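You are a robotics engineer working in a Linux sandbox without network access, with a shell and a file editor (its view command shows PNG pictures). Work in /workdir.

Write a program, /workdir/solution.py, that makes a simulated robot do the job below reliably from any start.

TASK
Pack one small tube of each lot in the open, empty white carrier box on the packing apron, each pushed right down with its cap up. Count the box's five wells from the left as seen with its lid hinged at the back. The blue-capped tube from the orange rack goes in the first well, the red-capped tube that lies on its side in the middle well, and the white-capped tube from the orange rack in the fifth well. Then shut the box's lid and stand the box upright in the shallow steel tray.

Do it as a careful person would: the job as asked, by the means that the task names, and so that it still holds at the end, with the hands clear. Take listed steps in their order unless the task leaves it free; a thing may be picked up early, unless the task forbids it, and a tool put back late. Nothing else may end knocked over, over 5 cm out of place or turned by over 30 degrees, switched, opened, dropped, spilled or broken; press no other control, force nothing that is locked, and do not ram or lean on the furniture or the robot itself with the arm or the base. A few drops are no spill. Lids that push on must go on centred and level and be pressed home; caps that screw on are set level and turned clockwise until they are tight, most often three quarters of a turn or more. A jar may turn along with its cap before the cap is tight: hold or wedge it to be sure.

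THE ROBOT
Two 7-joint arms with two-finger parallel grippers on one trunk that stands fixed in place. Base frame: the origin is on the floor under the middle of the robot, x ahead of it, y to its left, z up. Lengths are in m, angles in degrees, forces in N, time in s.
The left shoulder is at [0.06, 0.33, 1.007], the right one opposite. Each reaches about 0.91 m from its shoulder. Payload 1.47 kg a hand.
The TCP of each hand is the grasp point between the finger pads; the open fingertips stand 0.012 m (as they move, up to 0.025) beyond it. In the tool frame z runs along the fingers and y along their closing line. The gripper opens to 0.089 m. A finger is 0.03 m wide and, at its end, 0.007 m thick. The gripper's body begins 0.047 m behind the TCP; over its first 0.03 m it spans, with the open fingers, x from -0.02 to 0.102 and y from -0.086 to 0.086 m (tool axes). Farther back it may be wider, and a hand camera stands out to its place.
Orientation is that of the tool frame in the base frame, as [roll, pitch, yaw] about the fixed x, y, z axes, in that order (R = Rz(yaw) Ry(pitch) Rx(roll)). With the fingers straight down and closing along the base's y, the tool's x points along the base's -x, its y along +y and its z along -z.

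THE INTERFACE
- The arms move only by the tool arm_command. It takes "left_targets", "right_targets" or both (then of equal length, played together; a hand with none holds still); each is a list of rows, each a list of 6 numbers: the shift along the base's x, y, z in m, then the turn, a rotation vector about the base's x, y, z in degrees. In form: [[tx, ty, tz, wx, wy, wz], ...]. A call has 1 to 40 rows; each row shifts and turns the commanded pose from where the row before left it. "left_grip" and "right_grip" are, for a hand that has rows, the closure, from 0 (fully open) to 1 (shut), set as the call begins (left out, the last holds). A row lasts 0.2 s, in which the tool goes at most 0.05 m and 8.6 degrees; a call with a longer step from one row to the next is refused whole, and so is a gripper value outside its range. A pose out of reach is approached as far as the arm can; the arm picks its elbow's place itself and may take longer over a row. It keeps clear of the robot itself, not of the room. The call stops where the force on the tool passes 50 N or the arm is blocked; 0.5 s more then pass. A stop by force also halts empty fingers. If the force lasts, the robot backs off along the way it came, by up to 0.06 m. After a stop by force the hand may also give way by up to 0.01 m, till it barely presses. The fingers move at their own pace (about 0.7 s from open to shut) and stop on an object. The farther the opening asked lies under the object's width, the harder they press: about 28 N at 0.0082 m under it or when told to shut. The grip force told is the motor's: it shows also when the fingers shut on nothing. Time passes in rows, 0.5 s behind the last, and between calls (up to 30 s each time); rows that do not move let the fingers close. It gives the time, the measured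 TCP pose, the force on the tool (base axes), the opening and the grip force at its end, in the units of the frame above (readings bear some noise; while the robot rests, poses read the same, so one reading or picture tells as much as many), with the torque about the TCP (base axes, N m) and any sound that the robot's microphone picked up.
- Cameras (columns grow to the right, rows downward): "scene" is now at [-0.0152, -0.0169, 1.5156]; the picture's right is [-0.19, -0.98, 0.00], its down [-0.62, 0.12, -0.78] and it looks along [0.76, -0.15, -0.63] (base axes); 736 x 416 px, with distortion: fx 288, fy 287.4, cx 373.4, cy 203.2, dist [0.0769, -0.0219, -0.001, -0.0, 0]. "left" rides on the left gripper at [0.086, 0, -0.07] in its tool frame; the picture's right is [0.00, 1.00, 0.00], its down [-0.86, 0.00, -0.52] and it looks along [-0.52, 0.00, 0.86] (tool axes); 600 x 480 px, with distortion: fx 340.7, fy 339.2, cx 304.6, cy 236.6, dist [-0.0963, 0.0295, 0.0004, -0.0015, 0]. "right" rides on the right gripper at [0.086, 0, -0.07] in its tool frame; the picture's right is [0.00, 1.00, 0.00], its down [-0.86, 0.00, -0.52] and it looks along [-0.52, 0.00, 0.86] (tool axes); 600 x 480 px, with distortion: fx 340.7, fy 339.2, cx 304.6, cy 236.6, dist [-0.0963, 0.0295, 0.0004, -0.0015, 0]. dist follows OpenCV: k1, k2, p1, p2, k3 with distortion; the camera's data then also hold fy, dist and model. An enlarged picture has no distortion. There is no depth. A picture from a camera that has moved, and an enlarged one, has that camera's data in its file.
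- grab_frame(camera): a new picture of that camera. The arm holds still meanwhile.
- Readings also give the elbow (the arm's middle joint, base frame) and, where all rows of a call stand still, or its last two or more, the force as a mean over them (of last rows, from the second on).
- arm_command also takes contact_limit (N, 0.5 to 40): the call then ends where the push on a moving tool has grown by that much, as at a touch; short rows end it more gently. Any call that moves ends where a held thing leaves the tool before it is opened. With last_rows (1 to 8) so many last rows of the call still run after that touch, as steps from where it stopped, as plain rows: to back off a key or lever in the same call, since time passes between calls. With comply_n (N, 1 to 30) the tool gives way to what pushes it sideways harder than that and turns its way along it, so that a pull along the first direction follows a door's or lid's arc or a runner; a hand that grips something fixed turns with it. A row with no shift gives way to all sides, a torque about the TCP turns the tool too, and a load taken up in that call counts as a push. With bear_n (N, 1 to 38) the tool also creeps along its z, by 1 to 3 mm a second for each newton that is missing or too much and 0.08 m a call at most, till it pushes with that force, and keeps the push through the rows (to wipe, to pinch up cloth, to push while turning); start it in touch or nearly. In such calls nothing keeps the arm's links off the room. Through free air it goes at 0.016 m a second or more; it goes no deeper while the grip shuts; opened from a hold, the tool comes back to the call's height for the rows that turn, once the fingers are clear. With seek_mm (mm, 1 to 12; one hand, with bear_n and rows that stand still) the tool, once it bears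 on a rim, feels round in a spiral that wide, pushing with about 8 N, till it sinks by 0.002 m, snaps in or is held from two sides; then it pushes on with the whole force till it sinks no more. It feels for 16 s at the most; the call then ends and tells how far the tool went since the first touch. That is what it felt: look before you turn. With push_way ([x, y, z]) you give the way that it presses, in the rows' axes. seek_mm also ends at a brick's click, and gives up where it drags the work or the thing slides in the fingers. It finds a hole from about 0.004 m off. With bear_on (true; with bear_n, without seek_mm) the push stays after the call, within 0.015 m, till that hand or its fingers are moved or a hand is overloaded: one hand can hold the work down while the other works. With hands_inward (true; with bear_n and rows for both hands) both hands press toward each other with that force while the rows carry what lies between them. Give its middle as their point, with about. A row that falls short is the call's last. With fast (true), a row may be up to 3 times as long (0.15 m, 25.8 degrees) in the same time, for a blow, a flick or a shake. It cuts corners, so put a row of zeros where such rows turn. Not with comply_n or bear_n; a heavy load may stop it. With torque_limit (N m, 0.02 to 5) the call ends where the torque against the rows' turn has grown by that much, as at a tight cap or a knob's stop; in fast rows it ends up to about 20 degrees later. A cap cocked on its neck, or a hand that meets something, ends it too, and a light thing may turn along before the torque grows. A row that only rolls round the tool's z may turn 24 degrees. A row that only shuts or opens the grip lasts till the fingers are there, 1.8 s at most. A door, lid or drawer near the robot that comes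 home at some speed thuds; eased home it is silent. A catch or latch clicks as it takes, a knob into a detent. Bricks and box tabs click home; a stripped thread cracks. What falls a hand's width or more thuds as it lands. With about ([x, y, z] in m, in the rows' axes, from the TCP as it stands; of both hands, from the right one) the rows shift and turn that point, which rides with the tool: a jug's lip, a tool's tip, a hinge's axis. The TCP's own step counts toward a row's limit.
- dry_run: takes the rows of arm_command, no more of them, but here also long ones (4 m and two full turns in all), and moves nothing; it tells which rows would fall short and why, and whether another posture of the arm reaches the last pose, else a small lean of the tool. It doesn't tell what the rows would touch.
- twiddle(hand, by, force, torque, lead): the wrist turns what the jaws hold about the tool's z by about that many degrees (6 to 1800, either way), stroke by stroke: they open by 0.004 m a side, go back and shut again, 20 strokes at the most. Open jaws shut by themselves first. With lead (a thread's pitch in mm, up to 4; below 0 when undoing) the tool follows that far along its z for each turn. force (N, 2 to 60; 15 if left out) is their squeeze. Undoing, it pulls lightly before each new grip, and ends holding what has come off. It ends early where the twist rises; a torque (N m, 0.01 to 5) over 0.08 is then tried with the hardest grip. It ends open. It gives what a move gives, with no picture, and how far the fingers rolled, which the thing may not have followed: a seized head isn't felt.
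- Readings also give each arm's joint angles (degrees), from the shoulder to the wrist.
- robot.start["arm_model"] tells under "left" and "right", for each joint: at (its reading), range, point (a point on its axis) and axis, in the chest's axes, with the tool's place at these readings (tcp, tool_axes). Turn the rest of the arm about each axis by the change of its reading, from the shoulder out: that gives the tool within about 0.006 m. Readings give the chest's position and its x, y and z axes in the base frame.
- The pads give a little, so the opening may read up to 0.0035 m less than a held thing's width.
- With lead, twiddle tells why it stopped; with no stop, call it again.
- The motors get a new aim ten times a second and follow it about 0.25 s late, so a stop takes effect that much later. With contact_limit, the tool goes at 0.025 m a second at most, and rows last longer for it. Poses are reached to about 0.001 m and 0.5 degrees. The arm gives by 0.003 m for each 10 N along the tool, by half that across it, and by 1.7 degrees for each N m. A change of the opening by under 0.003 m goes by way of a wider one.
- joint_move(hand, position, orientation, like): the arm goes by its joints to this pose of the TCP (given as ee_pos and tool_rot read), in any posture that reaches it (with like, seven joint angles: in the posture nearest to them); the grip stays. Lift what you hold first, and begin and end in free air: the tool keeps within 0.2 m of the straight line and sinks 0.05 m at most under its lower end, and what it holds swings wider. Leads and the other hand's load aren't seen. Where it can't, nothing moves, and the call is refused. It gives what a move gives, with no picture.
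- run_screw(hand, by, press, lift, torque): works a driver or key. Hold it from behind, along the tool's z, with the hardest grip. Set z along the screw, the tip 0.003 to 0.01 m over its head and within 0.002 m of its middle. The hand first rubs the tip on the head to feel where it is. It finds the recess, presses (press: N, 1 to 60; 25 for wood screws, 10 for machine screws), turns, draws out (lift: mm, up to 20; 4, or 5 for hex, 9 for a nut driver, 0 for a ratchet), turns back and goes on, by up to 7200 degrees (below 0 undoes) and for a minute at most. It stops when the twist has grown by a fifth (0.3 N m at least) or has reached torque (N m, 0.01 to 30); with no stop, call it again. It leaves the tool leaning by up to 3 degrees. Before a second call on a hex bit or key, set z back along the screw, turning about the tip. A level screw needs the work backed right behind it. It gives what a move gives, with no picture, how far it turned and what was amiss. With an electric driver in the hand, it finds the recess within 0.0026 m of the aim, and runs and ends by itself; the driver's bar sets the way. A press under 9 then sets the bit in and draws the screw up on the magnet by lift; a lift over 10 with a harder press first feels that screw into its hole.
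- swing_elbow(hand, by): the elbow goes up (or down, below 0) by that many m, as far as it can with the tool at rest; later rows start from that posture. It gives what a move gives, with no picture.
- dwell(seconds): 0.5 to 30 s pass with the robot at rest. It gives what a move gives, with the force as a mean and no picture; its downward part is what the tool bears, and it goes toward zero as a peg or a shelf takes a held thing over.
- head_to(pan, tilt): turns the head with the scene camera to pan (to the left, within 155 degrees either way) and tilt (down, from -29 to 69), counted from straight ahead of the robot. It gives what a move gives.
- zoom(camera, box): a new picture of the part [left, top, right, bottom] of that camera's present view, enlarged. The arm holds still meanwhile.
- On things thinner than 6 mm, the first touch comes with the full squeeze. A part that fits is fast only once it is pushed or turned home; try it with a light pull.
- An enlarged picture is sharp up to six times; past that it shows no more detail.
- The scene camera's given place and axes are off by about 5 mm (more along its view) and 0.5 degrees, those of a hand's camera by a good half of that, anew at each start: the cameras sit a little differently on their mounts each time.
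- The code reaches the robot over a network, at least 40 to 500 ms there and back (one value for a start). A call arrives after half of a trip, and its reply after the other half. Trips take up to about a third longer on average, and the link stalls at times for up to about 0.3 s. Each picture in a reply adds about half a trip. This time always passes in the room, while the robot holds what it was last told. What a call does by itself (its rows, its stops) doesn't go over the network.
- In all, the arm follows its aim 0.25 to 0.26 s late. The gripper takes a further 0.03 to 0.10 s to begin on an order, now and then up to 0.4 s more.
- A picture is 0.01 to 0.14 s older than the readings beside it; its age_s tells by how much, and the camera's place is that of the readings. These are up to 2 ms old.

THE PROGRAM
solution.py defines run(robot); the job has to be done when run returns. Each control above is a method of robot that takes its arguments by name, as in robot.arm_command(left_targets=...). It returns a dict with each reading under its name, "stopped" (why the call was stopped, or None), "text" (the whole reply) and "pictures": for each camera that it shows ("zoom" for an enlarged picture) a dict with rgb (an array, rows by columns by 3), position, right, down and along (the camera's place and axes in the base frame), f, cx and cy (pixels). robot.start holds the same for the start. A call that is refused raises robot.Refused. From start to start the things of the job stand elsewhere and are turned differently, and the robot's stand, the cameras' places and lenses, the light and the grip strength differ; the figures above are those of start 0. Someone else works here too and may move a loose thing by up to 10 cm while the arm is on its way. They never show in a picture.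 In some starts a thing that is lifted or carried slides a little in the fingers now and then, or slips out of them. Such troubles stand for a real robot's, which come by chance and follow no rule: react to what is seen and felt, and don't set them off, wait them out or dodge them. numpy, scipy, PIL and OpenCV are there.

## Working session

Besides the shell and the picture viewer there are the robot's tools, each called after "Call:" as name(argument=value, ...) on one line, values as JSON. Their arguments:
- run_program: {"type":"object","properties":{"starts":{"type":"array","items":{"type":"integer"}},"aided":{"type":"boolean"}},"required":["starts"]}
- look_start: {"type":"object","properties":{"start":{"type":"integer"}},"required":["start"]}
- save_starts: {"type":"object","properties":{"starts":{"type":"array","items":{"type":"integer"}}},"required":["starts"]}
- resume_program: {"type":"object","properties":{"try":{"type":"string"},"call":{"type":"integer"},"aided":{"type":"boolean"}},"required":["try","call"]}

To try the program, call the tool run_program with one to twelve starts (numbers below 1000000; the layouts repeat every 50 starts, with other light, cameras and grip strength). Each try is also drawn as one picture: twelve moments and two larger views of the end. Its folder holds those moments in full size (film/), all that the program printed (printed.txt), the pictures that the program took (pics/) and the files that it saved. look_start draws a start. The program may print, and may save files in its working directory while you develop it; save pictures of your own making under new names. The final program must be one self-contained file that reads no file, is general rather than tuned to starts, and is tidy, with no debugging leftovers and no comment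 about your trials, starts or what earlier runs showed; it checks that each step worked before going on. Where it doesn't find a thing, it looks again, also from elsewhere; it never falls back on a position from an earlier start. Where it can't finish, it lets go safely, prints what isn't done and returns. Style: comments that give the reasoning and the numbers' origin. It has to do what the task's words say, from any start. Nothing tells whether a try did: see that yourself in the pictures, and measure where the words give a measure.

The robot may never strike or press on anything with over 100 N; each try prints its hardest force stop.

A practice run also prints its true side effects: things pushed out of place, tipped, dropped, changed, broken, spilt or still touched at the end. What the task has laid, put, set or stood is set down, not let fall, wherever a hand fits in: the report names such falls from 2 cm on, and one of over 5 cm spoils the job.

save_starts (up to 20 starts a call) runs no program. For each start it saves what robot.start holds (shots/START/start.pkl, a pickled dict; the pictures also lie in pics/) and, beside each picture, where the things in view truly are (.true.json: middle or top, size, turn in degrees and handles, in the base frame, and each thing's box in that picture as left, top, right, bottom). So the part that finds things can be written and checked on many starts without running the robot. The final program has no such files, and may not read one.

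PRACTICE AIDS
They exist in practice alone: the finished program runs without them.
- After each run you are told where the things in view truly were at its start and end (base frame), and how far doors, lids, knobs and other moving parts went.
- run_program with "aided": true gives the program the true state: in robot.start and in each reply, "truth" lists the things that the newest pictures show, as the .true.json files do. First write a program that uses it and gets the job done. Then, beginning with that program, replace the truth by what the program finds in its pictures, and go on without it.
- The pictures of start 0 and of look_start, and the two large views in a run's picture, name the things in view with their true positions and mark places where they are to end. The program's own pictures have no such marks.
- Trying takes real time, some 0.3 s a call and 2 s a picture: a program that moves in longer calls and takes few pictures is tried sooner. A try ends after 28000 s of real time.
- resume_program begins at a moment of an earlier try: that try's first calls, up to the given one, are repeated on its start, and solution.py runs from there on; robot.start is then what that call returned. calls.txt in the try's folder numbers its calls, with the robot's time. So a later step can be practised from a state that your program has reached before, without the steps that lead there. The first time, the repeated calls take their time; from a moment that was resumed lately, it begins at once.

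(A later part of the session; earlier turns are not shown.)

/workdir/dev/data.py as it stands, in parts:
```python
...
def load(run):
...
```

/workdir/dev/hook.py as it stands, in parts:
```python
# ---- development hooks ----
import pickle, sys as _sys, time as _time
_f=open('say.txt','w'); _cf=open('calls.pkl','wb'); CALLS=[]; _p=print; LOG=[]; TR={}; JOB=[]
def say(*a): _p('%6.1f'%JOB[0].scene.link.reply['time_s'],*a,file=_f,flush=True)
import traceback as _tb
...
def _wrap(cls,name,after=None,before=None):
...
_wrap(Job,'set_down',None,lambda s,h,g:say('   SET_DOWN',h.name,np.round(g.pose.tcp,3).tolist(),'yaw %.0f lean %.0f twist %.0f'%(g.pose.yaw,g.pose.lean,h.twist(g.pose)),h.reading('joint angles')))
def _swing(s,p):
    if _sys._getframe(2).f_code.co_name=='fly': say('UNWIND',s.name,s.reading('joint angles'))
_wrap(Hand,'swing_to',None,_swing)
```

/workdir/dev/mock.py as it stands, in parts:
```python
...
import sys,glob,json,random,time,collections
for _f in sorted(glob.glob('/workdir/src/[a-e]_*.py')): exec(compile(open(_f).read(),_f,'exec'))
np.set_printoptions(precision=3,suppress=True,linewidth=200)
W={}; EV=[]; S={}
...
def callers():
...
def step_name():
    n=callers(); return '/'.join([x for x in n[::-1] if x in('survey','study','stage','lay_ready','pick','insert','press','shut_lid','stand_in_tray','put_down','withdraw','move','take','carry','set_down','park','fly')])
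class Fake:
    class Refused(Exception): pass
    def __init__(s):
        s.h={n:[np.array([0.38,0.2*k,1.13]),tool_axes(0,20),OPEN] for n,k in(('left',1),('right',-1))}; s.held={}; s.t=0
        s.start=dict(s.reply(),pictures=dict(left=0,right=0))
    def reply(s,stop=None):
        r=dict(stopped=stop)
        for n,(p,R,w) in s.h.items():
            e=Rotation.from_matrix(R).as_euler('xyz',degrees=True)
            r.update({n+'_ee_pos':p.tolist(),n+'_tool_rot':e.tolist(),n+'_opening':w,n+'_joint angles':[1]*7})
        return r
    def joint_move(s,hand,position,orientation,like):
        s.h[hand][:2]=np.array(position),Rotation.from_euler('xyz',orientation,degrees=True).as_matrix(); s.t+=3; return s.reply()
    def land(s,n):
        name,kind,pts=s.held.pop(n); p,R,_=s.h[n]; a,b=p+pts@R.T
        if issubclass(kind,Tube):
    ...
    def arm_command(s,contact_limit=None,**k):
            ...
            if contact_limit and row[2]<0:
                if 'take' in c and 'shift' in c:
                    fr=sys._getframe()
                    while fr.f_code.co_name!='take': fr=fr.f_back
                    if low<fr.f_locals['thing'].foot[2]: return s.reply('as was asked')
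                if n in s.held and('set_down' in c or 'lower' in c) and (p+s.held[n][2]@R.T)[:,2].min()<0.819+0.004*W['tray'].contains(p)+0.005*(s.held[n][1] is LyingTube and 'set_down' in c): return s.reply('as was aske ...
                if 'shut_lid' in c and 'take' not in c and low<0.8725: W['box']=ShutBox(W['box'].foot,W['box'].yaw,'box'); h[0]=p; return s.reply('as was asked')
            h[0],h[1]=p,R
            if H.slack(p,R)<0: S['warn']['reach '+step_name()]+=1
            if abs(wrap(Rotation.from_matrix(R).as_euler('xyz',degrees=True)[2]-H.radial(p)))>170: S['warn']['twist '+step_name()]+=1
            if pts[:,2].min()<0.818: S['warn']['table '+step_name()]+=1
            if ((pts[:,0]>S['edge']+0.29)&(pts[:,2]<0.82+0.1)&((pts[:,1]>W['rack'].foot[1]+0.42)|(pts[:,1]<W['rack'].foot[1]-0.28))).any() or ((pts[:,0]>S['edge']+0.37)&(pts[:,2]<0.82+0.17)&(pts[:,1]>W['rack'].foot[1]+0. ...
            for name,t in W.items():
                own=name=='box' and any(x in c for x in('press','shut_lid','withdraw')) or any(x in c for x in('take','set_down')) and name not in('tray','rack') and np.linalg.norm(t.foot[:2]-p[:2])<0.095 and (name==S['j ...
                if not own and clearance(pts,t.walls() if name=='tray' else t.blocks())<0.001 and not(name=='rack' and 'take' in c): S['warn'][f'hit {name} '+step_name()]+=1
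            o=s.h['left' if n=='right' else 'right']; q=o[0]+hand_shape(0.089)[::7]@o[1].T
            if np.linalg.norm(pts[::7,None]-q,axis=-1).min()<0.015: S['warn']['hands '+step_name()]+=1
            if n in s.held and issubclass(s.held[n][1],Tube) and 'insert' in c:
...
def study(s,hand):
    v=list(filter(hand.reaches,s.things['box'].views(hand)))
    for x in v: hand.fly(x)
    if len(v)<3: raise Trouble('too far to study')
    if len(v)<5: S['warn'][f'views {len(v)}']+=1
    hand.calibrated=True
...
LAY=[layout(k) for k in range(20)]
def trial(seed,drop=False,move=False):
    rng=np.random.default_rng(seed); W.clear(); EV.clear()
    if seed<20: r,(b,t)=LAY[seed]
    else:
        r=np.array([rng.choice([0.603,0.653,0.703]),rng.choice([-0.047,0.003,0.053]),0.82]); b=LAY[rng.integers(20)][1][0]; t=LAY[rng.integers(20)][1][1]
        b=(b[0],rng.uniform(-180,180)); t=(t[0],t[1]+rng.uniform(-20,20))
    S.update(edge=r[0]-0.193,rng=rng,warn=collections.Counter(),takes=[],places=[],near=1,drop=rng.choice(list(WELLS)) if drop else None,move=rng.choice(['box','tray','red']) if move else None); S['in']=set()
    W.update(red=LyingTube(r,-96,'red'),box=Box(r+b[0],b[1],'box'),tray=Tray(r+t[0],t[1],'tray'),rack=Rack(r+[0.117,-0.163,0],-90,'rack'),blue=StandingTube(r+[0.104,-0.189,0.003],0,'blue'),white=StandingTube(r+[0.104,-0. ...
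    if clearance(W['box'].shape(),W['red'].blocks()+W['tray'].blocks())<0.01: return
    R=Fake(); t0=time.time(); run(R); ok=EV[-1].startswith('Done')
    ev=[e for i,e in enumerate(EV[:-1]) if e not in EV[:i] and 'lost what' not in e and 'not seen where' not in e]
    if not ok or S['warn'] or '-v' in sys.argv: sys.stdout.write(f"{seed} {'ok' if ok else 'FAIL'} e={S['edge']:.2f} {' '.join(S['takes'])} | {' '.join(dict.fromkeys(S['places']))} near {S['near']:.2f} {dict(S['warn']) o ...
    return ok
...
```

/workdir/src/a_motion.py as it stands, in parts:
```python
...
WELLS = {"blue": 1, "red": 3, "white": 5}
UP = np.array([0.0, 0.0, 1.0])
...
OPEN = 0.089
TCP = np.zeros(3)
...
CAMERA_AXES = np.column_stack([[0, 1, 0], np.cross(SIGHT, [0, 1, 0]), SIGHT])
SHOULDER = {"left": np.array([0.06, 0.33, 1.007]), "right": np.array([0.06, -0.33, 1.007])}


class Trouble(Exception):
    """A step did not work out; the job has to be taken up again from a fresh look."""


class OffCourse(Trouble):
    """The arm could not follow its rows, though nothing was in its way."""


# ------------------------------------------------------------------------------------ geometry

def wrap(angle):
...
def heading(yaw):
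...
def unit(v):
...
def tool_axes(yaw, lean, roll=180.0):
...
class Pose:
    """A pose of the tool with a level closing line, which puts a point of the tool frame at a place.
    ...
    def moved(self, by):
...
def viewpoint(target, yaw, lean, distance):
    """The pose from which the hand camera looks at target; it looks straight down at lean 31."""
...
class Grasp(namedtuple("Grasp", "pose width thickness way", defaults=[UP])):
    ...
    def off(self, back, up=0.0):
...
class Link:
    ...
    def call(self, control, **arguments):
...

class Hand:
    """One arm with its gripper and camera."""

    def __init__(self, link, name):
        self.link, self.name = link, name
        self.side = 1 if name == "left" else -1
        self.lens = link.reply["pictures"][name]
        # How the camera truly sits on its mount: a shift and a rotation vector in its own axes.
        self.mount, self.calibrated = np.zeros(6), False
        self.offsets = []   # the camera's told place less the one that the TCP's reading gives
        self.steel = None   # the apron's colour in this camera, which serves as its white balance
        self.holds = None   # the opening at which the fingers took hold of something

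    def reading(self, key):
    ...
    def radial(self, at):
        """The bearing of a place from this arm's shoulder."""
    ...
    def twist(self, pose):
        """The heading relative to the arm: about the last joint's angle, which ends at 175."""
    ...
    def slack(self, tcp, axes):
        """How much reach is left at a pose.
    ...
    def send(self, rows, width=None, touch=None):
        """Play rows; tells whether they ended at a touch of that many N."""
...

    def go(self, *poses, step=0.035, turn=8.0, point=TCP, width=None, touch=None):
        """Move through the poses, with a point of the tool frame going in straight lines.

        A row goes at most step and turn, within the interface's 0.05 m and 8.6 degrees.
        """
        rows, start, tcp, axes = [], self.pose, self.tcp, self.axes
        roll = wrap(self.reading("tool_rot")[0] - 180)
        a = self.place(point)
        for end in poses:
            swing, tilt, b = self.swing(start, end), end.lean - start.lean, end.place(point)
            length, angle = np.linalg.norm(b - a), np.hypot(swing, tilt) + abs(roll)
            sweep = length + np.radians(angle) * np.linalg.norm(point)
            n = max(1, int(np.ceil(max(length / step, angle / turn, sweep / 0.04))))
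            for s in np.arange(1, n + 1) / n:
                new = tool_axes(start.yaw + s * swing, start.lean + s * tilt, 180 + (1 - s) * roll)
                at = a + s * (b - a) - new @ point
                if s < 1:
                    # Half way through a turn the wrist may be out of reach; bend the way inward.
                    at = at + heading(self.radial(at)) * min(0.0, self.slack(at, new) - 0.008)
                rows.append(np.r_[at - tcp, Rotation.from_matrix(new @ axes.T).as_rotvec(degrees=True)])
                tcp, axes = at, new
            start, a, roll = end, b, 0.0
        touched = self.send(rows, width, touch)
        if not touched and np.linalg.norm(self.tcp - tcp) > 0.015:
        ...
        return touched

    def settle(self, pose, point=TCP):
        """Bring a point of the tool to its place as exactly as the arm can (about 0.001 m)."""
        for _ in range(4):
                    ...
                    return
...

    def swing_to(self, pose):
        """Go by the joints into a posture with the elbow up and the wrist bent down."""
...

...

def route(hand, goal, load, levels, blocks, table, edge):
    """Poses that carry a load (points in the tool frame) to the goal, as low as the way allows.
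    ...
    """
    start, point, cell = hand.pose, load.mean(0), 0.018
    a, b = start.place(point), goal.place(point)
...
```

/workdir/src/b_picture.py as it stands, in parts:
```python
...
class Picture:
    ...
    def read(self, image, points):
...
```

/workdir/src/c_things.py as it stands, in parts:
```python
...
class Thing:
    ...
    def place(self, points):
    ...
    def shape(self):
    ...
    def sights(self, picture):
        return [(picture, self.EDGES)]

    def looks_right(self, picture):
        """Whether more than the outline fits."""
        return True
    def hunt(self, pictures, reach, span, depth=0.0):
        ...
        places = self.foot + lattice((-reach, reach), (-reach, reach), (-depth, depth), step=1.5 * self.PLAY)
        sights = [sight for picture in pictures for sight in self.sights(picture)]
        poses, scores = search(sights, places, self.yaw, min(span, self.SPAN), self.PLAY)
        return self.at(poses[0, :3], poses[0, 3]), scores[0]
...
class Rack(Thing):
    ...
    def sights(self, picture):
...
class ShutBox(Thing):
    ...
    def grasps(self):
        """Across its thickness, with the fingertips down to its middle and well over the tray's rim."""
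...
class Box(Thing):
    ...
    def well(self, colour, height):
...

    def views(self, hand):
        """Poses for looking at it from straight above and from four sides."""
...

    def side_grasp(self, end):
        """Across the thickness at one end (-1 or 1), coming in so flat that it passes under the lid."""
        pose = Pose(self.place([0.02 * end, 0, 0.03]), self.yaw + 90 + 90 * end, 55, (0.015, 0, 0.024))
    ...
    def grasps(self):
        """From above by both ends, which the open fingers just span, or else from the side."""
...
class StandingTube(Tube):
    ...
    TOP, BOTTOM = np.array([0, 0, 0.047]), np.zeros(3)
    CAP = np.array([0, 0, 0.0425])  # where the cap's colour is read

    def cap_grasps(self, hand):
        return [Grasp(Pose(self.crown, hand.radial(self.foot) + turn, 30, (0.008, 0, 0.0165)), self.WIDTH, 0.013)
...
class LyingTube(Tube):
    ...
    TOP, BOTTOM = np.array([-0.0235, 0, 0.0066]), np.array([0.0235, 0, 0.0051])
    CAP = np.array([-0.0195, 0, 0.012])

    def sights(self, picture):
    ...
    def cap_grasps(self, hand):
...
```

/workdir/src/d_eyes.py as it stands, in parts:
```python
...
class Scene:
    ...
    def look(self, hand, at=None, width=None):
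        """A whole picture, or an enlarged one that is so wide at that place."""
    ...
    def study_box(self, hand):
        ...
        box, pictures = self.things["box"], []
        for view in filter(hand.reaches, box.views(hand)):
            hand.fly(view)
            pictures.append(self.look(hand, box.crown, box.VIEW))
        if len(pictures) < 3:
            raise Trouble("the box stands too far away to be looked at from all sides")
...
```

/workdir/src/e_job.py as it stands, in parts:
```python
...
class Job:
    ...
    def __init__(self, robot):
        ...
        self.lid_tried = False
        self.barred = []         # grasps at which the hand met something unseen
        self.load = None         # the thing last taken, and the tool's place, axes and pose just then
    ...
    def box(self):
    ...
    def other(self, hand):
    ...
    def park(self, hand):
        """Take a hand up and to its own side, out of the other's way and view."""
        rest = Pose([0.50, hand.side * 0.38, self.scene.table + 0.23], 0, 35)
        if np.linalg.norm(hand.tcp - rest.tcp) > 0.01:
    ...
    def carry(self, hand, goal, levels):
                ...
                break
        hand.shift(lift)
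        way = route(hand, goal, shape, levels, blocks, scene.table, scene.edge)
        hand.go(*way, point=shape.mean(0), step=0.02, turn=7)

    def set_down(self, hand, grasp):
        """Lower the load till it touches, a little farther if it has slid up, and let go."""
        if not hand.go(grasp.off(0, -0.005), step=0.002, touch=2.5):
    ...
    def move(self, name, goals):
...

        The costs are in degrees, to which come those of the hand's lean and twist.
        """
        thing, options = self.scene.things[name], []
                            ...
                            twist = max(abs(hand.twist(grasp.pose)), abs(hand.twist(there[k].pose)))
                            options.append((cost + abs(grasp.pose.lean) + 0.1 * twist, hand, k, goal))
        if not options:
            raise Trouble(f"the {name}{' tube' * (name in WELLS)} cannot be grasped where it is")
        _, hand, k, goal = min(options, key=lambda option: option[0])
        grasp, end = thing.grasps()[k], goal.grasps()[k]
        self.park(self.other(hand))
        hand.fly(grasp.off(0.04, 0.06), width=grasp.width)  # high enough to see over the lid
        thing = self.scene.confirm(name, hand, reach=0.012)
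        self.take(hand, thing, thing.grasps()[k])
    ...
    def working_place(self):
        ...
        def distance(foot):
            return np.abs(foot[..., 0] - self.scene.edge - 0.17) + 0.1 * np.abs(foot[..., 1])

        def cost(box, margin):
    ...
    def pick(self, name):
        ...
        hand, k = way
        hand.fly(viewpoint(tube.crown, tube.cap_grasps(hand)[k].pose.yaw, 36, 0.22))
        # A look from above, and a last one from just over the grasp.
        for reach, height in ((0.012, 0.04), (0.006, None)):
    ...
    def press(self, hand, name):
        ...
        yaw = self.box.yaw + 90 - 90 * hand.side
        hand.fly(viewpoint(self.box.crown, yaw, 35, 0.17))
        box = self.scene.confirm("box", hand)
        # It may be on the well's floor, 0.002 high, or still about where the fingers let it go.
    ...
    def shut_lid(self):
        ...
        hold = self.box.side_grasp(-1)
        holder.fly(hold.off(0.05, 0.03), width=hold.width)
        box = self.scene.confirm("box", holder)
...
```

View /tmp/m.png

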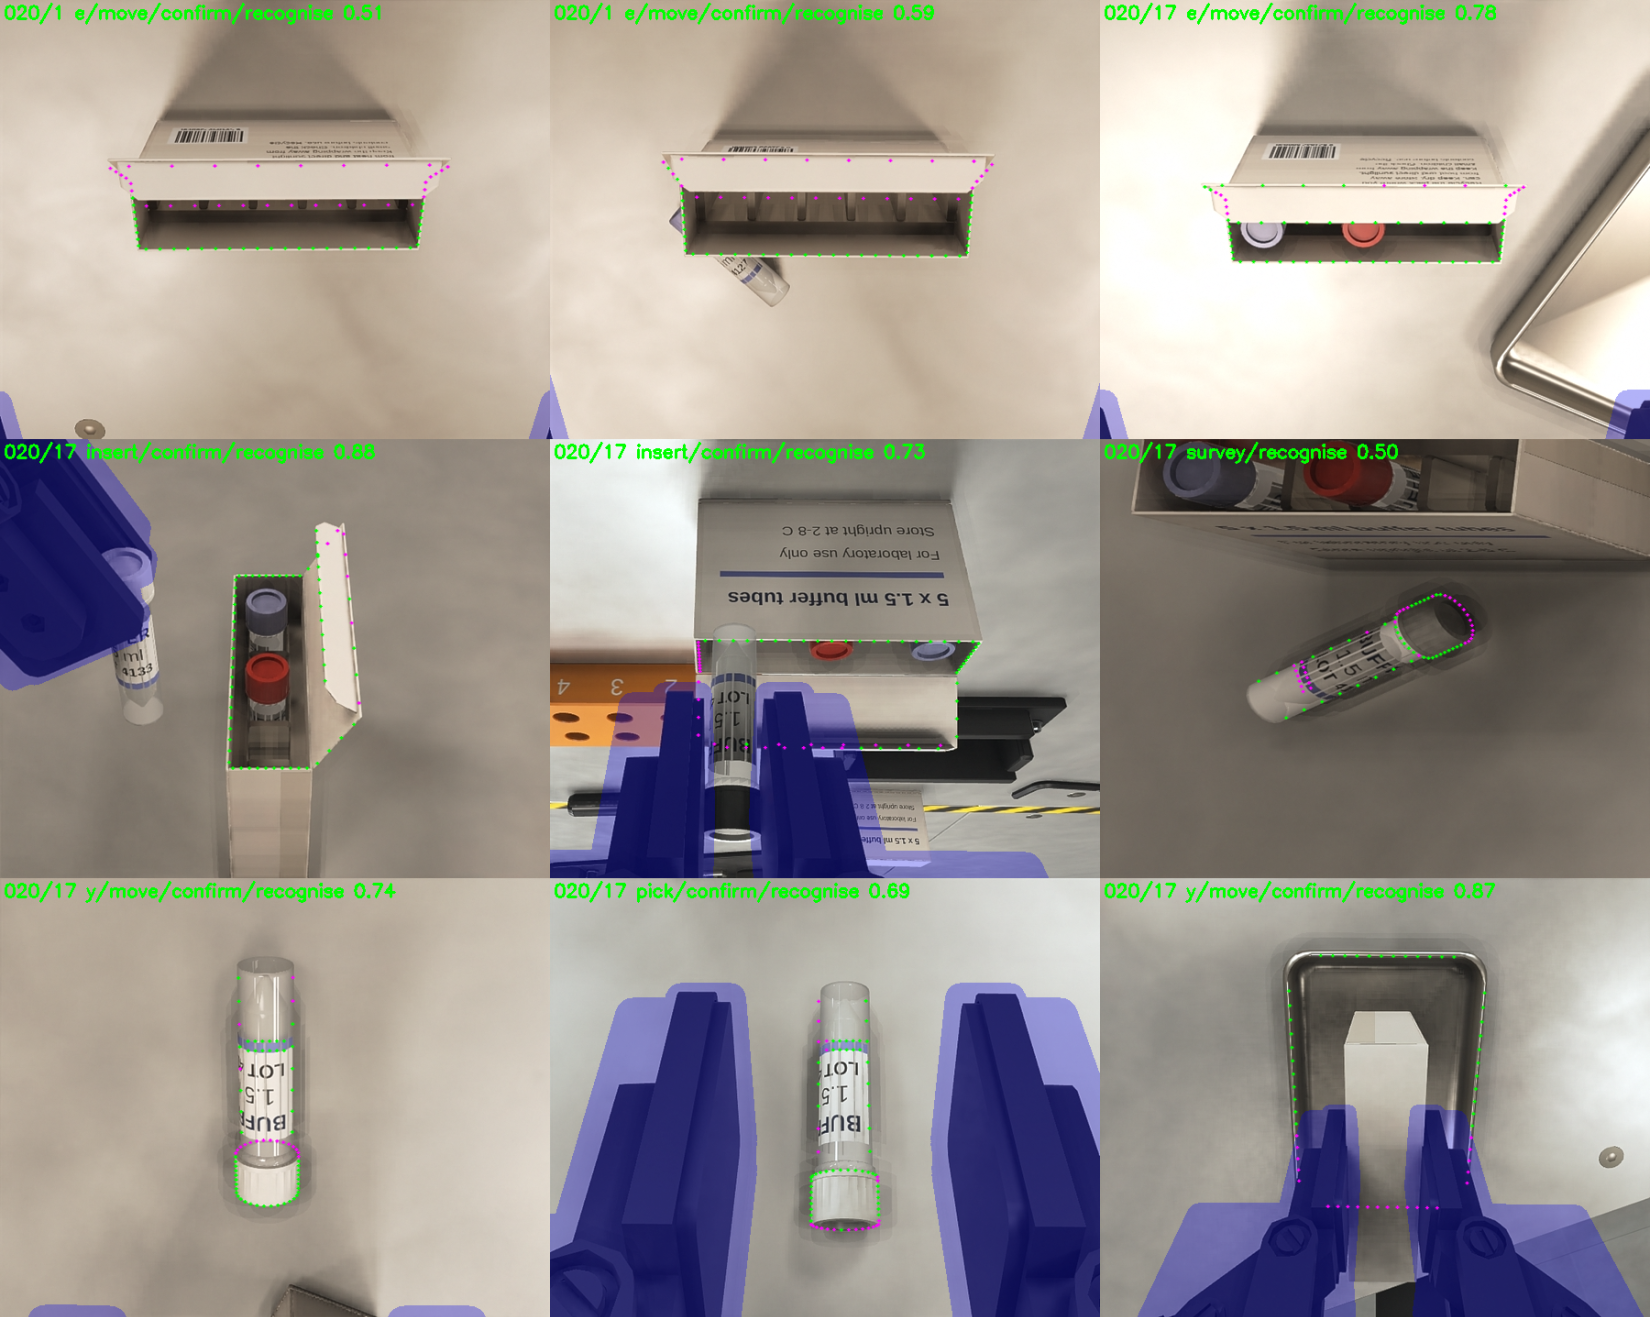

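```bash
cd /workdir && python3 dev/kin.py | tail -12 | tr '\n' ';'; python3 - <<'E'
def sub(f,a,b):
    s=open(f).read(); assert s.count(a)==1,(f,a,s.count(a)); open(f,'w').write(s.replace(a,b))
def between(f,a,b,new):
    s=open(f).read(); i=s.index(a); j=s.index(b,i); open(f,'w').write(s[:i]+new+s[j:])
f='src/a_motion.py'
sub(f,'''class OffCourse(Trouble):
    """The arm could not follow its rows, though nothing was in its way."""


''','')
sub(f,'''class Hand:
    """One arm with its gripper and camera."""

    def __init__(self, link, name):
        self.link, self.name = link, name
''','''class Arm:
    """An arm's joints, by the robot's own model.

    The robot follows rows with the least motion of its joints. Doing the same here foretells them
    to a degree or two, and so shows whether rows would wind the arm up against a limit.
    """

    def __init__(self, model, chest):
        self.at, self.range = np.array(model["at"]), np.array(model["range"])
        self.points, self.hinges = np.add(model["point"], chest), unit(np.array(model["axis"]))
        self.tcp, self.axes = np.add(model["tcp"], chest), np.transpose(model["tool_axes"])
        # The elbow is to stay about as high as the shoulder or higher, and is straight at 25.
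        self.range[1], self.range[3, 0] = (-105, 105), 25

    def forward(self, joints):
        """The tool's place and axes, and the Jacobian, in which a radian of turn counts as 0.3 m."""
        turn, shift, points, hinges = np.eye(3), np.zeros(3), [], []
        turns = Rotation.from_rotvec(self.hinges * (joints - self.at)[:, None], degrees=True).as_matrix()
        for point, hinge, own in zip(self.points, self.hinges, turns):
            points.append(turn @ point + shift)
            hinges.append(turn @ hinge)
            turn, shift = turn @ own, shift + turn @ (point - own @ point)
        tcp = turn @ self.tcp + shift
        return tcp, turn @ self.axes, np.hstack([np.cross(hinges, tcp - points), np.multiply(hinges, 0.3)]).T

    def follow(self, joints, tcp, axes):
        """The joints that damped least squares lead to from these, or None if the tool falls short."""
        for _ in range(25):
            at, now, jacobian = self.forward(joints)
            miss = np.r_[tcp - at, 0.3 * Rotation.from_matrix(axes @ now.T).as_rotvec()]
            if np.linalg.norm(miss) < 0.001:
                return joints
            change = np.degrees(jacobian.T @ np.linalg.solve(jacobian @ jacobian.T + 1e-4 * np.eye(6), miss))
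            joints = joints + change / max(1, np.abs(change).max() / 15)
        return None

    def ease(self, joints, way):
        """How many degrees the joints have to spare along a way, counted up to EASY.

        A joint that whirls round by 60 in one row is passing a singularity, and has none.
        """
        least = EASY
        for tcp, axes in way:
            before, joints = joints, self.follow(joints, tcp, axes)
            if joints is None:
                return -np.inf
            least = min(least, *(joints - self.range[:, 0]), *(self.range[:, 1] - joints), *(60 - np.abs(joints - before)))
        return least


class Hand:
    """One arm with its gripper and camera."""

    def __init__(self, link, name):
        self.link, self.name = link, name
        self.arm = Arm(link.reply["arm_model"][name], link.reply["chest position"])
''')
sub(f,'''SHOULDER = {"left": np.array([0.06, 0.33, 1.007]), "right": np.array([0.06, -0.33, 1.007])}
''','''SHOULDER = {"left": np.array([0.06, 0.33, 1.007]), "right": np.array([0.06, -0.33, 1.007])}

# A joint that is this far from its limits leaves room for the small moves of a step.
EASY = 28
''')
between(f,'    def go(self,','    def settle(','''    def way(self, start, poses, step=0.035, turn=8.0, point=TCP, roll=0.0):
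        """The tool's place and axes for each row, with a point of it going in straight lines.

        A row goes at most step and turn, within the interface's 0.05 m and 8.6 degrees.
        """
        for end in poses:
            swing, tilt, a, b = self.swing(start, end), end.lean - start.lean, start.place(point), end.place(point)
            length, angle = np.linalg.norm(b - a), np.hypot(swing, tilt) + abs(roll)
            sweep = length + np.radians(angle) * np.linalg.norm(point)
            n = max(1, int(np.ceil(max(length / step, angle / turn, sweep / 0.04))))
            for s in np.arange(1, n + 1) / n:
                axes = tool_axes(start.yaw + s * swing, start.lean + s * tilt, 180 + (1 - s) * roll)
                tcp = a + s * (b - a) - axes @ point
                if s < 1:
                    # Half way through a turn the wrist may be out of reach; bend the way inward.
                    tcp = tcp + heading(self.radial(tcp)) * min(0.0, self.slack(tcp, axes) - 0.008)
                yield tcp, axes
            start, roll = end, 0.0

    def go(self, *poses, width=None, touch=None, **manner):
        """Move through the poses; tells whether it ended at a touch."""
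        roll = wrap(self.reading("tool_rot")[0] - 180)
        way = [(self.tcp, self.axes), *self.way(self.pose, poses, roll=roll, **manner)]
        rows = [np.r_[b - a, Rotation.from_matrix(new @ old.T).as_rotvec(degrees=True)]
                for (a, old), (b, new) in zip(way, way[1:])]
        touched = self.send(rows, width, touch)
        if not touched and np.linalg.norm(self.tcp - poses[-1].tcp) > 0.015:
            raise Trouble(f"the {self.name} hand did not get where it was sent")
        return touched

''')
between(f,'    def swing_to(self','def route(','''    def posture(self, pose, *then):
        """The most ease with which rows can go on from a pose, and the joints at the pose that give it.

        The postures tried have the elbow on top or swung to either side, and the wrist bent either way.
        """
        way, best = [(pose.tcp, pose.axes), *self.way(pose, then)], (-np.inf, None)
        for swung, wrist in ((0, 0), (60, 0), (-60, 0), (0, 90), (0, -90), (60, -90), (-60, 90)):
            guess = np.array([-self.side * self.radial(pose.tcp) - 0.7 * swung, 30, swung, 110,
                              wrist - 0.5 * swung, 40, self.side * self.twist(pose) - wrist])
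            joints = self.arm.follow(guess, *way[0])
            if joints is not None and best[0] < EASY:
                best = max(best, (self.arm.ease(joints, way), joints), key=lambda option: option[0])
        return best

    def swing_to(self, pose, *then):
        """Go by the joints to a pose, in a posture that suits the poses after it."""
        _, joints = self.posture(pose, *then)
        like = {} if joints is None else {"like": joints.tolist()}
        try:
            self.link.call("joint_move", hand=self.name, position=pose.tcp.tolist(),
                           orientation=[180.0, -pose.lean, float(wrap(pose.yaw))], **like)
        except Trouble:
            self.go(pose)  # where it finds no way by the joints, the straight one may still do

    def over(self, pose):
        """A place for changing the posture near a pose: a move by the joints may sink by 0.05 m."""
        return pose.moved(UP * 0.08 - heading(self.radial(pose.tcp)) * 0.04)

    def fly(self, *poses, then=(), width=OPEN):
        """Move the empty hand through free air, so that it can go on through the poses that come then."""
        ease = self.arm.ease(np.array(self.reading("joint angles")), self.way(self.pose, poses + then))
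        over = self.over(poses[0])
        if ease < EASY - 8 and self.posture(over, *poses, *then)[0] > ease + 5:
            self.shift(UP * max(0.0, over.tcp[2] - self.tcp[2]), 0.03)
            self.swing_to(over, *poses, *then)
        self.go(*poses, width=width)


''')
f='src/e_job.py'
sub(f,'''        if not options:
            raise Trouble(f"the {name}{' tube' * (name in WELLS)} cannot be grasped where it is")
        _, hand, k, goal = min(options, key=lambda option: option[0])
        grasp, end = thing.grasps()[k], goal.grasps()[k]
        self.park(self.other(hand))
        hand.fly(grasp.off(0.04, 0.06), width=grasp.width)  # high enough to see over the lid
''','''        for _, hand, k, goal in sorted(options, key=lambda option: option[0])[:100]:
            grasp, end = thing.grasps()[k], goal.grasps()[k]
            hover = grasp.off(0.04, 0.06)  # high enough to see over the lid
            then = grasp.pose, end.pose, end.off(0.04, 0.06)
            if hand.posture(hand.over(hover), hover, *then)[0] > 10:
                break
        else:
            raise Trouble(f"the {name}{' tube' * (name in WELLS)} cannot be grasped where it is")
        self.park(self.other(hand))
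        hand.fly(hover, then=then, width=grasp.width)
''')
sub(f,'''        hand.fly(viewpoint(tube.crown, tube.cap_grasps(hand)[k].pose.yaw, 36, 0.22))
''','''        pose, lean = tube.cap_grasps(hand)[k].pose, tube.UPRIGHT
        packing = Pose(self.box.well(name, 0.1), self.box.yaw + np.copysign(90, lean), lean)
        hand.fly(viewpoint(tube.crown, pose.yaw, 36, 0.22), then=(pose, packing))
''')
sub(f,'''        hand.fly(viewpoint(self.box.crown, yaw, 35, 0.17))
''','''        hand.fly(viewpoint(self.box.crown, yaw, 35, 0.17), then=(Pose(self.box.well(name, 0.07), yaw, 35),))
''')
sub(f,"holder.fly(hold.off(0.05, 0.03), width=hold.width)","holder.fly(hold.off(0.05, 0.03), then=(hold.pose,), width=hold.width)")
f='src/c_things.py'
sub(f,'''    CAP = np.array([0, 0, 0.0425])  # where the cap's colour is read
''','''    CAP = np.array([0, 0, 0.0425])  # where the cap's colour is read
    UPRIGHT = 30                    # the hand's lean at which the held tube stands upright
''')
sub(f,'''    CAP = np.array([-0.0195, 0, 0.012])
''','''    CAP, UPRIGHT = np.array([-0.0195, 0, 0.012]), -30
''')
sub(f,'''        return [(picture, self.EDGES)]

''','''        """Pairs of a picture, in the tint that shows it best, and an outline to be sought there."""
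        return [(picture, self.EDGES)]

    def exact_sights(self, picture):
        return self.sights(picture)

''')
sub(f,'''        sights = [sight for picture in pictures for sight in self.sights(picture)]
        pose, share = fit''','''        sights = [sight for picture in pictures for sight in self.exact_sights(picture)]
        pose, share = fit''')
sub(f,'''    def looks_right(self, picture):
        # The machine's nests''','''    def exact_sights(self, picture):
        # The lid tells the front from the back, but it can bend.
        return [(picture, self.RIM)]

    def looks_right(self, picture):
        # The machine's nests''')
f='dev/hook.py'
between(f,"def _swing(s,p):","_wrap(Hand,'swing_to'","""def _swing(s,r,p,*then):
    if _sys._getframe(2).f_code.co_name=='fly':
        e,q=s.posture(p,*then); say('REPOSTURE',s.name,_sys._getframe(3).f_code.co_name,'ease %.0f'%e,np.round(q).tolist(),'diff %.0f'%np.abs(q-s.reading('joint angles')).max())
""")
sub(f,"_wrap(Hand,'swing_to',None,_swing)","_wrap(Hand,'swing_to',_swing)")
f='dev/mock.py'
sub(f,"s.start=dict(s.reply(),pictures=dict(left=0,right=0))","s.q={n:np.array(START[n+'_joint angles']) for n in s.h}; s.arm={n:Arm(START['arm_model'][n],START['chest position']) for n in s.h}\n        s.start=dict(s.reply(),pictures=dict(left=0,right=0),arm_model=START['arm_model']); s.start['chest position']=START['chest position']")
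sub(f,"n+'_joint angles':[1]*7","n+'_joint angles':s.q[n].tolist()")
sub(f,"class Fake:","import pickle\nSTART=pickle.load(open('/workdir/shots/0/start.pkl','rb'))\nclass Fake:")
sub(f,"    def joint_move(s,hand,position,orientation,like):\n","    def joint_move(s,hand,position,orientation,like):\n        s.q[hand]=np.array(like)\n        if 'fly' in callers(): S['re'].append(step_name().replace('/fly','').split('/')[-1]+hand[0].upper())\n")
sub(f,"            if H.slack(p,R)<0: S['warn']['reach '+step_name()]+=1\n","""            q=s.arm[n].follow(s.q[n],p,R)
            if q is None: S['warn']['reach '+step_name()]+=1
            else:
                rg=s.arm[n].range
                if min((q-rg[:,0]).min(),(rg[:,1]-q).min())<3: S['warn'][f'limit q{1+np.minimum(q-rg[:,0],rg[:,1]-q).argmin()} '+step_name()]+=1
                if np.abs(q-s.q[n]).max()>45: S['warn']['whirl '+step_name()]+=1
                s.q[n]=q
""")
sub(f,"takes=[],","takes=[],re=[],")
sub(f,"near {S['near']:.2f} ","near {S['near']:.2f} re {' '.join(S['re'])} ")
E
(timeout 570 python3 dev/mock.py 0 10 -v > /tmp/a.txt 2>&1 & timeout 570 python3 dev/mock.py 10 20 -v > /tmp/b.txt 2>&1; wait); cut -c1-420 /tmp/a.txt /tmp/b.txt
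```

```text
0 0.635954067276971;5 0.6409355686429232;10 0.6447057081346341;15 0.6472571572268372;20 0.6485849583274015;25 0.6486865320795113;30 0.6475616811857412;35 0.6452125907012524;40 0.6416438247921187;45 0.6368623200033526;50 0.6308773751322869;55 0.6237006378597185;0 ok e=0.51 bL bL bR rL wR bR | 0.17,-0.04 near 0.11 re  {'whirl survey': 2, 'limit q7 survey': 1}  cpu 11
1 ok e=0.46 bL bR rL wR bR | 0.16,-0.16 near 0.11 re moveL pressL insertL {'whirl survey': 2, 'limit q7 survey': 1}  cpu 10
2 ok e=0.51 bL bR rL bR wR bR | 0.15,-0.10 0.17,-0.00 near 0.10 re moveL pressR {'whirl survey': 2, 'limit q7 survey': 1, 'reach stage/move/carry': 2, 'reach stage/move/set_down': 11, 'reach stage/move/park': 2}  cpu 11
3 ok e=0.51 bL bR rL wR bR | 0.17,-0.04 near 0.11 re moveL {'whirl survey': 2, 'limit q7 survey': 1}  cpu 9
4 ok e=0.51 bL bR rL bR wR bL | 0.15,-0.10 0.17,0.00 near 0.10 re moveL pressR {'whirl survey': 2, 'limit q7 survey': 1, 'reach stage/move/carry': 2, 'reach stage/move/set_down': 11, 'reach stage/move/park': 2}  cpu 11
5 ok e=0.46 bL bR rR rR wR bL | 0.17,0.05 near 0.13 re pressL pressL pressL {'whirl survey': 2, 'limit q7 survey': 1}  cpu 11
6 ok e=0.46 bL bR rL wR bR | 0.17,-0.16 near 0.11 re pressL insertL {'whirl survey': 2, 'limit q7 survey': 1}  cpu 7
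7 ok e=0.51 bL bL bR rL wR bR | 0.17,-0.04 near 0.11 re moveL {'whirl survey': 2, 'limit q7 survey': 1}  cpu 8
8 ok e=0.46 bL bR rR rR wR bR | 0.17,0.05 near 0.11 re pressL pressL pressL {'whirl survey': 2, 'limit q7 survey': 1}  cpu 9
9 ok e=0.46 bL bR rL wR bR | 0.16,-0.16 near 0.11 re pressL insertL {'whirl survey': 2, 'limit q7 survey': 1}  cpu 7
10 ok, 0 failed
10 ok e=0.46 bL bR rL wR bR | 0.16,-0.16 near 0.11 re pressL insertL {'whirl survey': 2, 'limit q7 survey': 1}  cpu 6
11 ok e=0.46 bL bR rR rR wR bR | 0.17,0.05 near 0.12 re pressL pressL pressL {'whirl survey': 2, 'limit q7 survey': 1}  cpu 9
12 ok e=0.46 bL bL bR rL wR bR | 0.16,-0.16 near 0.11 re pressL insertL {'whirl survey': 2, 'limit q7 survey': 1}  cpu 10
13 ok e=0.46 bL bR rL wR bR | 0.18,-0.11 near 0.13 re pressL pressL {'whirl survey': 2, 'limit q7 survey': 1}  cpu 8
14 ok e=0.46 bL bR rR rR wR bR | 0.17,0.05 near 0.12 re pressL pressL pressL {'whirl survey': 2, 'limit q7 survey': 1}  cpu 11
15 ok e=0.46 bL bR rR rR wR bR | 0.17,0.05 near 0.11 re pressL pressL pressL {'whirl survey': 2, 'limit q7 survey': 1}  cpu 10
16 ok e=0.41 bL bR rL wR bR | 0.17,-0.16 near 0.11 re pressL pressL {'whirl survey': 2, 'limit q7 survey': 1}  cpu 6
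17 ok e=0.46 bL bR rL bR wR bR | 0.12,-0.21 0.17,0.02 near 0.08 re moveL studyR pressL pressL {'whirl survey': 2, 'limit q7 survey': 1, 'reach stage/move/carry': 27, 'reach stage/move/set_down': 7, 'limit q4 stage/move/set_down': 1, 'reach stage/move/park': 2}  cpu 16
18 ok e=0.46 bL bR rL rR wR bR | 0.17,0.10 near 0.12 re pressL {'whirl survey': 2, 'limit q7 survey': 1}  cpu 9
19 ok e=0.41 bL bR rL wR bR | 0.17,-0.21 near 0.11 re studyR pressL pressL {'whirl survey': 2, 'limit q7 survey': 1}  cpu 6
10 ok, 0 failed
```

```bash
cd /workdir && cat > dev/edit.py <<'E'
def sub(f,a,b):
    s=open(f).read(); assert s.count(a)==1,(f,a,s.count(a)); open(f,'w').write(s.replace(a,b))
def between(f,a,b,new):
    s=open(f).read(); assert s.count(a)==1,(f,a,s.count(a)); i=s.index(a); j=s.index(b,i); open(f,'w').write(s[:i]+new+s[j:])
A,B,C,D,J=['/workdir/src/'+n+'.py' for n in('a_motion','b_picture','c_things','d_eyes','e_job')]
E
python3 - <<'E'
exec(open('/workdir/dev/edit.py').read())
sub(A,"def route(hand, goal, load,","def route(hand, start, goal, load,")
sub(A,"start, point, cell = hand.pose, load.mean(0), 0.018","point, cell = load.mean(0), 0.018")
sub(A,"    def posture(self, pose, *then):",'''    def ease(self, *poses, **manner):
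        return self.arm.ease(np.array(self.reading("joint angles")), self.way(self.pose, poses, **manner))

    def posture(self, pose, *then):''')
sub(A,'''        ease = self.arm.ease(np.array(self.reading("joint angles")), self.way(self.pose, poses + then))
        over = self.over(poses[0])
''','''        ease, over = self.ease(*poses, *then), self.over(poses[0])
''')
between(J,"        hand.shift(lift)\n","\n    def set_down",'''        start, manner = hand.pose.moved(lift), {"point": shape.mean(0), "step": 0.02, "turn": 7}
        way = route(hand, start, goal, shape, levels, blocks, scene.table, scene.edge)
        # The arm gets round a limit that it overruns only a little, by swinging its elbow.
        if hand.ease(start, *way, **manner) < -10:
            self.barred.append(hand.pose)
            raise Trouble(f"the {hand.name} arm cannot carry it there from this grasp")
        hand.shift(lift)
        hand.go(*way, **manner)
''')
sub(J,"# grasps at which the hand met something unseen","# poses of grasps that turned out not to work")
sub(J,'''                            options.append((cost + abs(grasp.pose.lean) + 0.1 * twist, hand, k, goal))''','''                            lean = abs(grasp.pose.lean) + 6 * max(0, grasp.pose.lean - 30)
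                            options.append((cost + lean + 0.1 * twist, hand, k, goal))''')
sub(J,'''        The costs are in degrees, to which come those of the hand's lean and twist.
''','''        The costs are in degrees, to which come those of the hand's twist and lean. A lean over 30
        counts far more, as it brings the wrist near to flipping over.
''')
sub('/workdir/dev/mock.py',"s.h={n:[np.array([0.38,0.2*k,1.13]),tool_axes(0,20),OPEN] for n,k in(('left',1),('right',-1))}","s.h={n:[np.array(START[n+'_ee_pos']),tool_axes(180,0),OPEN] for n in('left','right')}")
E
(timeout 570 python3 dev/mock.py 0 20 -v > /tmp/a.txt 2>&1 & timeout 570 python3 dev/mock.py 20 70 > /tmp/b.txt 2>&1; wait); cut -c1-420 /tmp/a.txt /tmp/b.txt
```

```text
0 ok e=0.51 bL bL bR rL wR bR | 0.17,-0.04 near 0.11 re    cpu 8
1 ok e=0.46 bL bL bR rL wR bR | 0.16,-0.16 near 0.12 re pressL insertL   cpu 7
2 ok e=0.51 bL bL bR rL bR wR bR | 0.15,-0.10 0.17,0.00 near 0.10 re pressR   cpu 8
3 ok e=0.51 bL bL bR rL wR bR | 0.17,-0.04 near 0.11 re moveL   cpu 7
4 ok e=0.51 bL bL bR rL bR wR bL | 0.15,-0.10 0.17,-0.00 near 0.12 re moveL   cpu 9
5 ok e=0.46 bL bR rR rR wR bL | 0.17,0.05 near 0.13 re pressL pressL pressL   cpu 9
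6 ok e=0.46 bL bR rL wR bR | 0.17,-0.16 near 0.11 re pressL insertL   cpu 8
7 ok e=0.51 bL bL bR rL wR bR | 0.17,-0.04 near 0.11 re moveL   cpu 9
8 ok e=0.46 bL bR rR rR wR bR | 0.17,0.05 near 0.11 re pressL pressL pressL   cpu 9
9 ok e=0.46 bL bR rL wR bR | 0.16,-0.16 near 0.11 re pressL insertL   cpu 6
10 ok e=0.46 bL bR rL wR bR | 0.16,-0.16 near 0.11 re pressL insertL   cpu 6
11 ok e=0.46 bL bR rR rR wR bR | 0.17,0.05 near 0.12 re pressL pressL pressL   cpu 9
12 ok e=0.46 bL bL bR rL wR bR | 0.16,-0.16 near 0.11 re pressL insertL   cpu 8
13 ok e=0.46 bL bR rL wR bR | 0.18,-0.11 near 0.13 re pressL pressL   cpu 7
14 ok e=0.46 bL bR rR rR wR bR | 0.17,0.05 near 0.12 re pressL pressL pressL   cpu 9
15 ok e=0.46 bL bR rR rR wR bR | 0.17,0.05 near 0.11 re pressL pressL pressL   cpu 8
16 ok e=0.41 bL bR rL wR bR | 0.17,-0.16 near 0.11 re pressL pressL   cpu 5
17 ok e=0.46 bL bR rL bL wR bR | 0.08,0.05 0.17,0.02 near 0.04 re pressR pressL   cpu 11
18 ok e=0.46 bL bR rL rR wR bR | 0.17,0.10 near 0.12 re pressL   cpu 9
19 ok e=0.41 bL bR rL wR bR | 0.17,-0.21 near 0.11 re studyR pressL pressL   cpu 6
20 ok, 0 failed
41 ok e=0.46 bL bR rL wR bL | 0.17,-0.11 near 0.11 re pressL pressL {'hands stand_in_tray/move/set_down': 1}  cpu 5
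53 FAIL e=0.51  |  near 1.00 re   ['Trouble: too far to study'] cpu 1
55 ok e=0.51 bL bR rL bL wR bL | 0.10,0.10 0.17,0.03 near 0.06 re pressR {'hands study/fly': 1}  cpu 8
57 ok e=0.41 bL bR rL wR bL | 0.17,-0.11 near 0.11 re moveL pressL pressL {'hands stand_in_tray/move/set_down': 2, 'hands stand_in_tray/move/park': 1}  cpu 7
41 ok, 1 failed
```

```bash
cd /workdir && python3 - <<'E'
exec(open('/workdir/dev/edit.py').read())
sub(J,"Pose([0.50, hand.side * 0.38, self.scene.table + 0.23], 0, 35)","Pose([0.50, hand.side * 0.46, self.scene.table + 0.23], 0, 35)")
sub(J,'''            return np.abs(foot[..., 0] - self.scene.edge - 0.17) + 0.1 * np.abs(foot[..., 1])
''','''            depth = foot[..., 0] - self.scene.edge
            return np.abs(depth - 0.17) + 2 * np.maximum(0, 0.13 - depth) + 0.1 * np.abs(foot[..., 1])
''')
between(C,"    def views(self, hand):","\n    def side_grasp",'''    def views(self, hand, slant=0):
        """Poses for looking at it from straight above and from four sides; slant spares reach."""
        sides = ((0, 32, 0.22), (-75, 45, 0.18), (-38, 12, 0.18), (38, 12, 0.18), (75, 45, 0.18))
        return [viewpoint(self.crown, hand.radial(self.foot) + turn * (1 - slant / 120), lean + slant, distance)
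                for turn, lean, distance in sides]
''')
sub(D,'''        for view in filter(hand.reaches, box.views(hand)):
            hand.fly(view)
            pictures.append(self.look(hand, box.crown, box.VIEW))
''','''        for views in zip(*(box.views(hand, slant) for slant in (0, 10, 20, 30))):
            for view in list(filter(hand.reaches, views))[:1]:
                hand.fly(view)
                pictures.append(self.look(hand, box.crown, box.VIEW))
''')
sub('/workdir/dev/mock.py',"    v=list(filter(hand.reaches,s.things['box'].views(hand)))\n","    v=[x for vs in zip(*(s.things['box'].views(hand,k) for k in(0,10,20,30))) for x in list(filter(hand.reaches,vs))[:1]]\n")
E
cat > /tmp/t.py <<'E'
import sys
sys.argv=['x','-v']
exec(open('/workdir/dev/mock.py').read().split("if __name__")[0])
for k in (17,41,53,55,57):
    trial(k)
    if k==53: sys.stdout.write(str(W['box'].foot)+'\n')
trial(7,False,True)
sys.stdout.write(str(np.array([[*(r+b[0])[:2],r[0]-0.193,b[0][0]+0.193,b[0][1],t[0][0]+0.193,(r+t[0])[1]] for r,(b,t) in LAY]))+'\n')
E
python3 /tmp/t.py
```

```text
17 ok e=0.46 bL bR rL rR bL wR bR | 0.15,0.14 0.17,0.02 near 0.09 re    cpu 14
41 ok e=0.46 bL bR rL wR bL | 0.17,-0.11 near 0.11 re    cpu 7
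53 ok e=0.51 bL bR rR rR wR bR | 0.16,0.05 near 0.11 re    cpu 10
[ 0.739 -0.427  0.824]
55 ok e=0.51 bL bR rL bL wR bL | 0.10,0.10 0.17,0.03 near 0.06 re    cpu 10
57 ok e=0.41 bL bR rL wR bL | 0.17,-0.11 near 0.11 re moveL studyR   cpu 9
7 FAIL e=0.51 bL bL bR bR | 0.17,-0.04 near 0.12 re moveL  ['MOVED red d=0.231 [ 0.741 -0.026  0.82 ]', 'Trouble: the red tube cannot be grasped where it is'] cpu 14
[[ 0.716  0.164  0.51   0.206  0.111  0.209 -0.347]
 [ 0.675  0.097  0.46   0.215  0.094  0.117 -0.357]
 [ 0.7    0.102  0.51   0.19   0.099  0.122 -0.402]
 [ 0.726  0.19   0.51   0.216  0.137  0.114 -0.178]
 [ 0.718  0.074  0.51   0.208  0.071  0.057 -0.182]
 [ 0.684  0.08   0.46   0.224  0.127  0.099 -0.09 ]
 [ 0.631  0.079  0.46   0.171  0.076  0.129 -0.33 ]
 [ 0.729  0.118  0.51   0.219  0.065  0.222 -0.267]
 [ 0.667  0.042  0.46   0.207  0.089  0.078 -0.33 ]
 [ 0.67   0.114  0.46   0.21   0.111  0.087 -0.297]
 [ 0.628  0.105  0.46   0.168  0.102  0.154 -0.362]
 [ 0.651  0.046  0.46   0.191  0.093  0.042 -0.067]
 [ 0.673  0.123  0.46   0.213  0.12   0.068  0.027]
 [ 0.681  0.125  0.46   0.221  0.072  0.112 -0.349]
 [ 0.645  0.093  0.46   0.185  0.14   0.227 -0.429]
 [ 0.649  0.091  0.46   0.189  0.138  0.062 -0.303]
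 [ 0.606  0.136  0.41   0.196  0.133  0.135 -0.398]
 [ 0.662  0.121  0.46   0.202  0.068  0.13  -0.084]
 [ 0.627  0.094  0.46   0.167  0.091  0.171 -0.226]
 [ 0.61   0.099  0.41   0.2    0.146  0.089 -0.358]]
```

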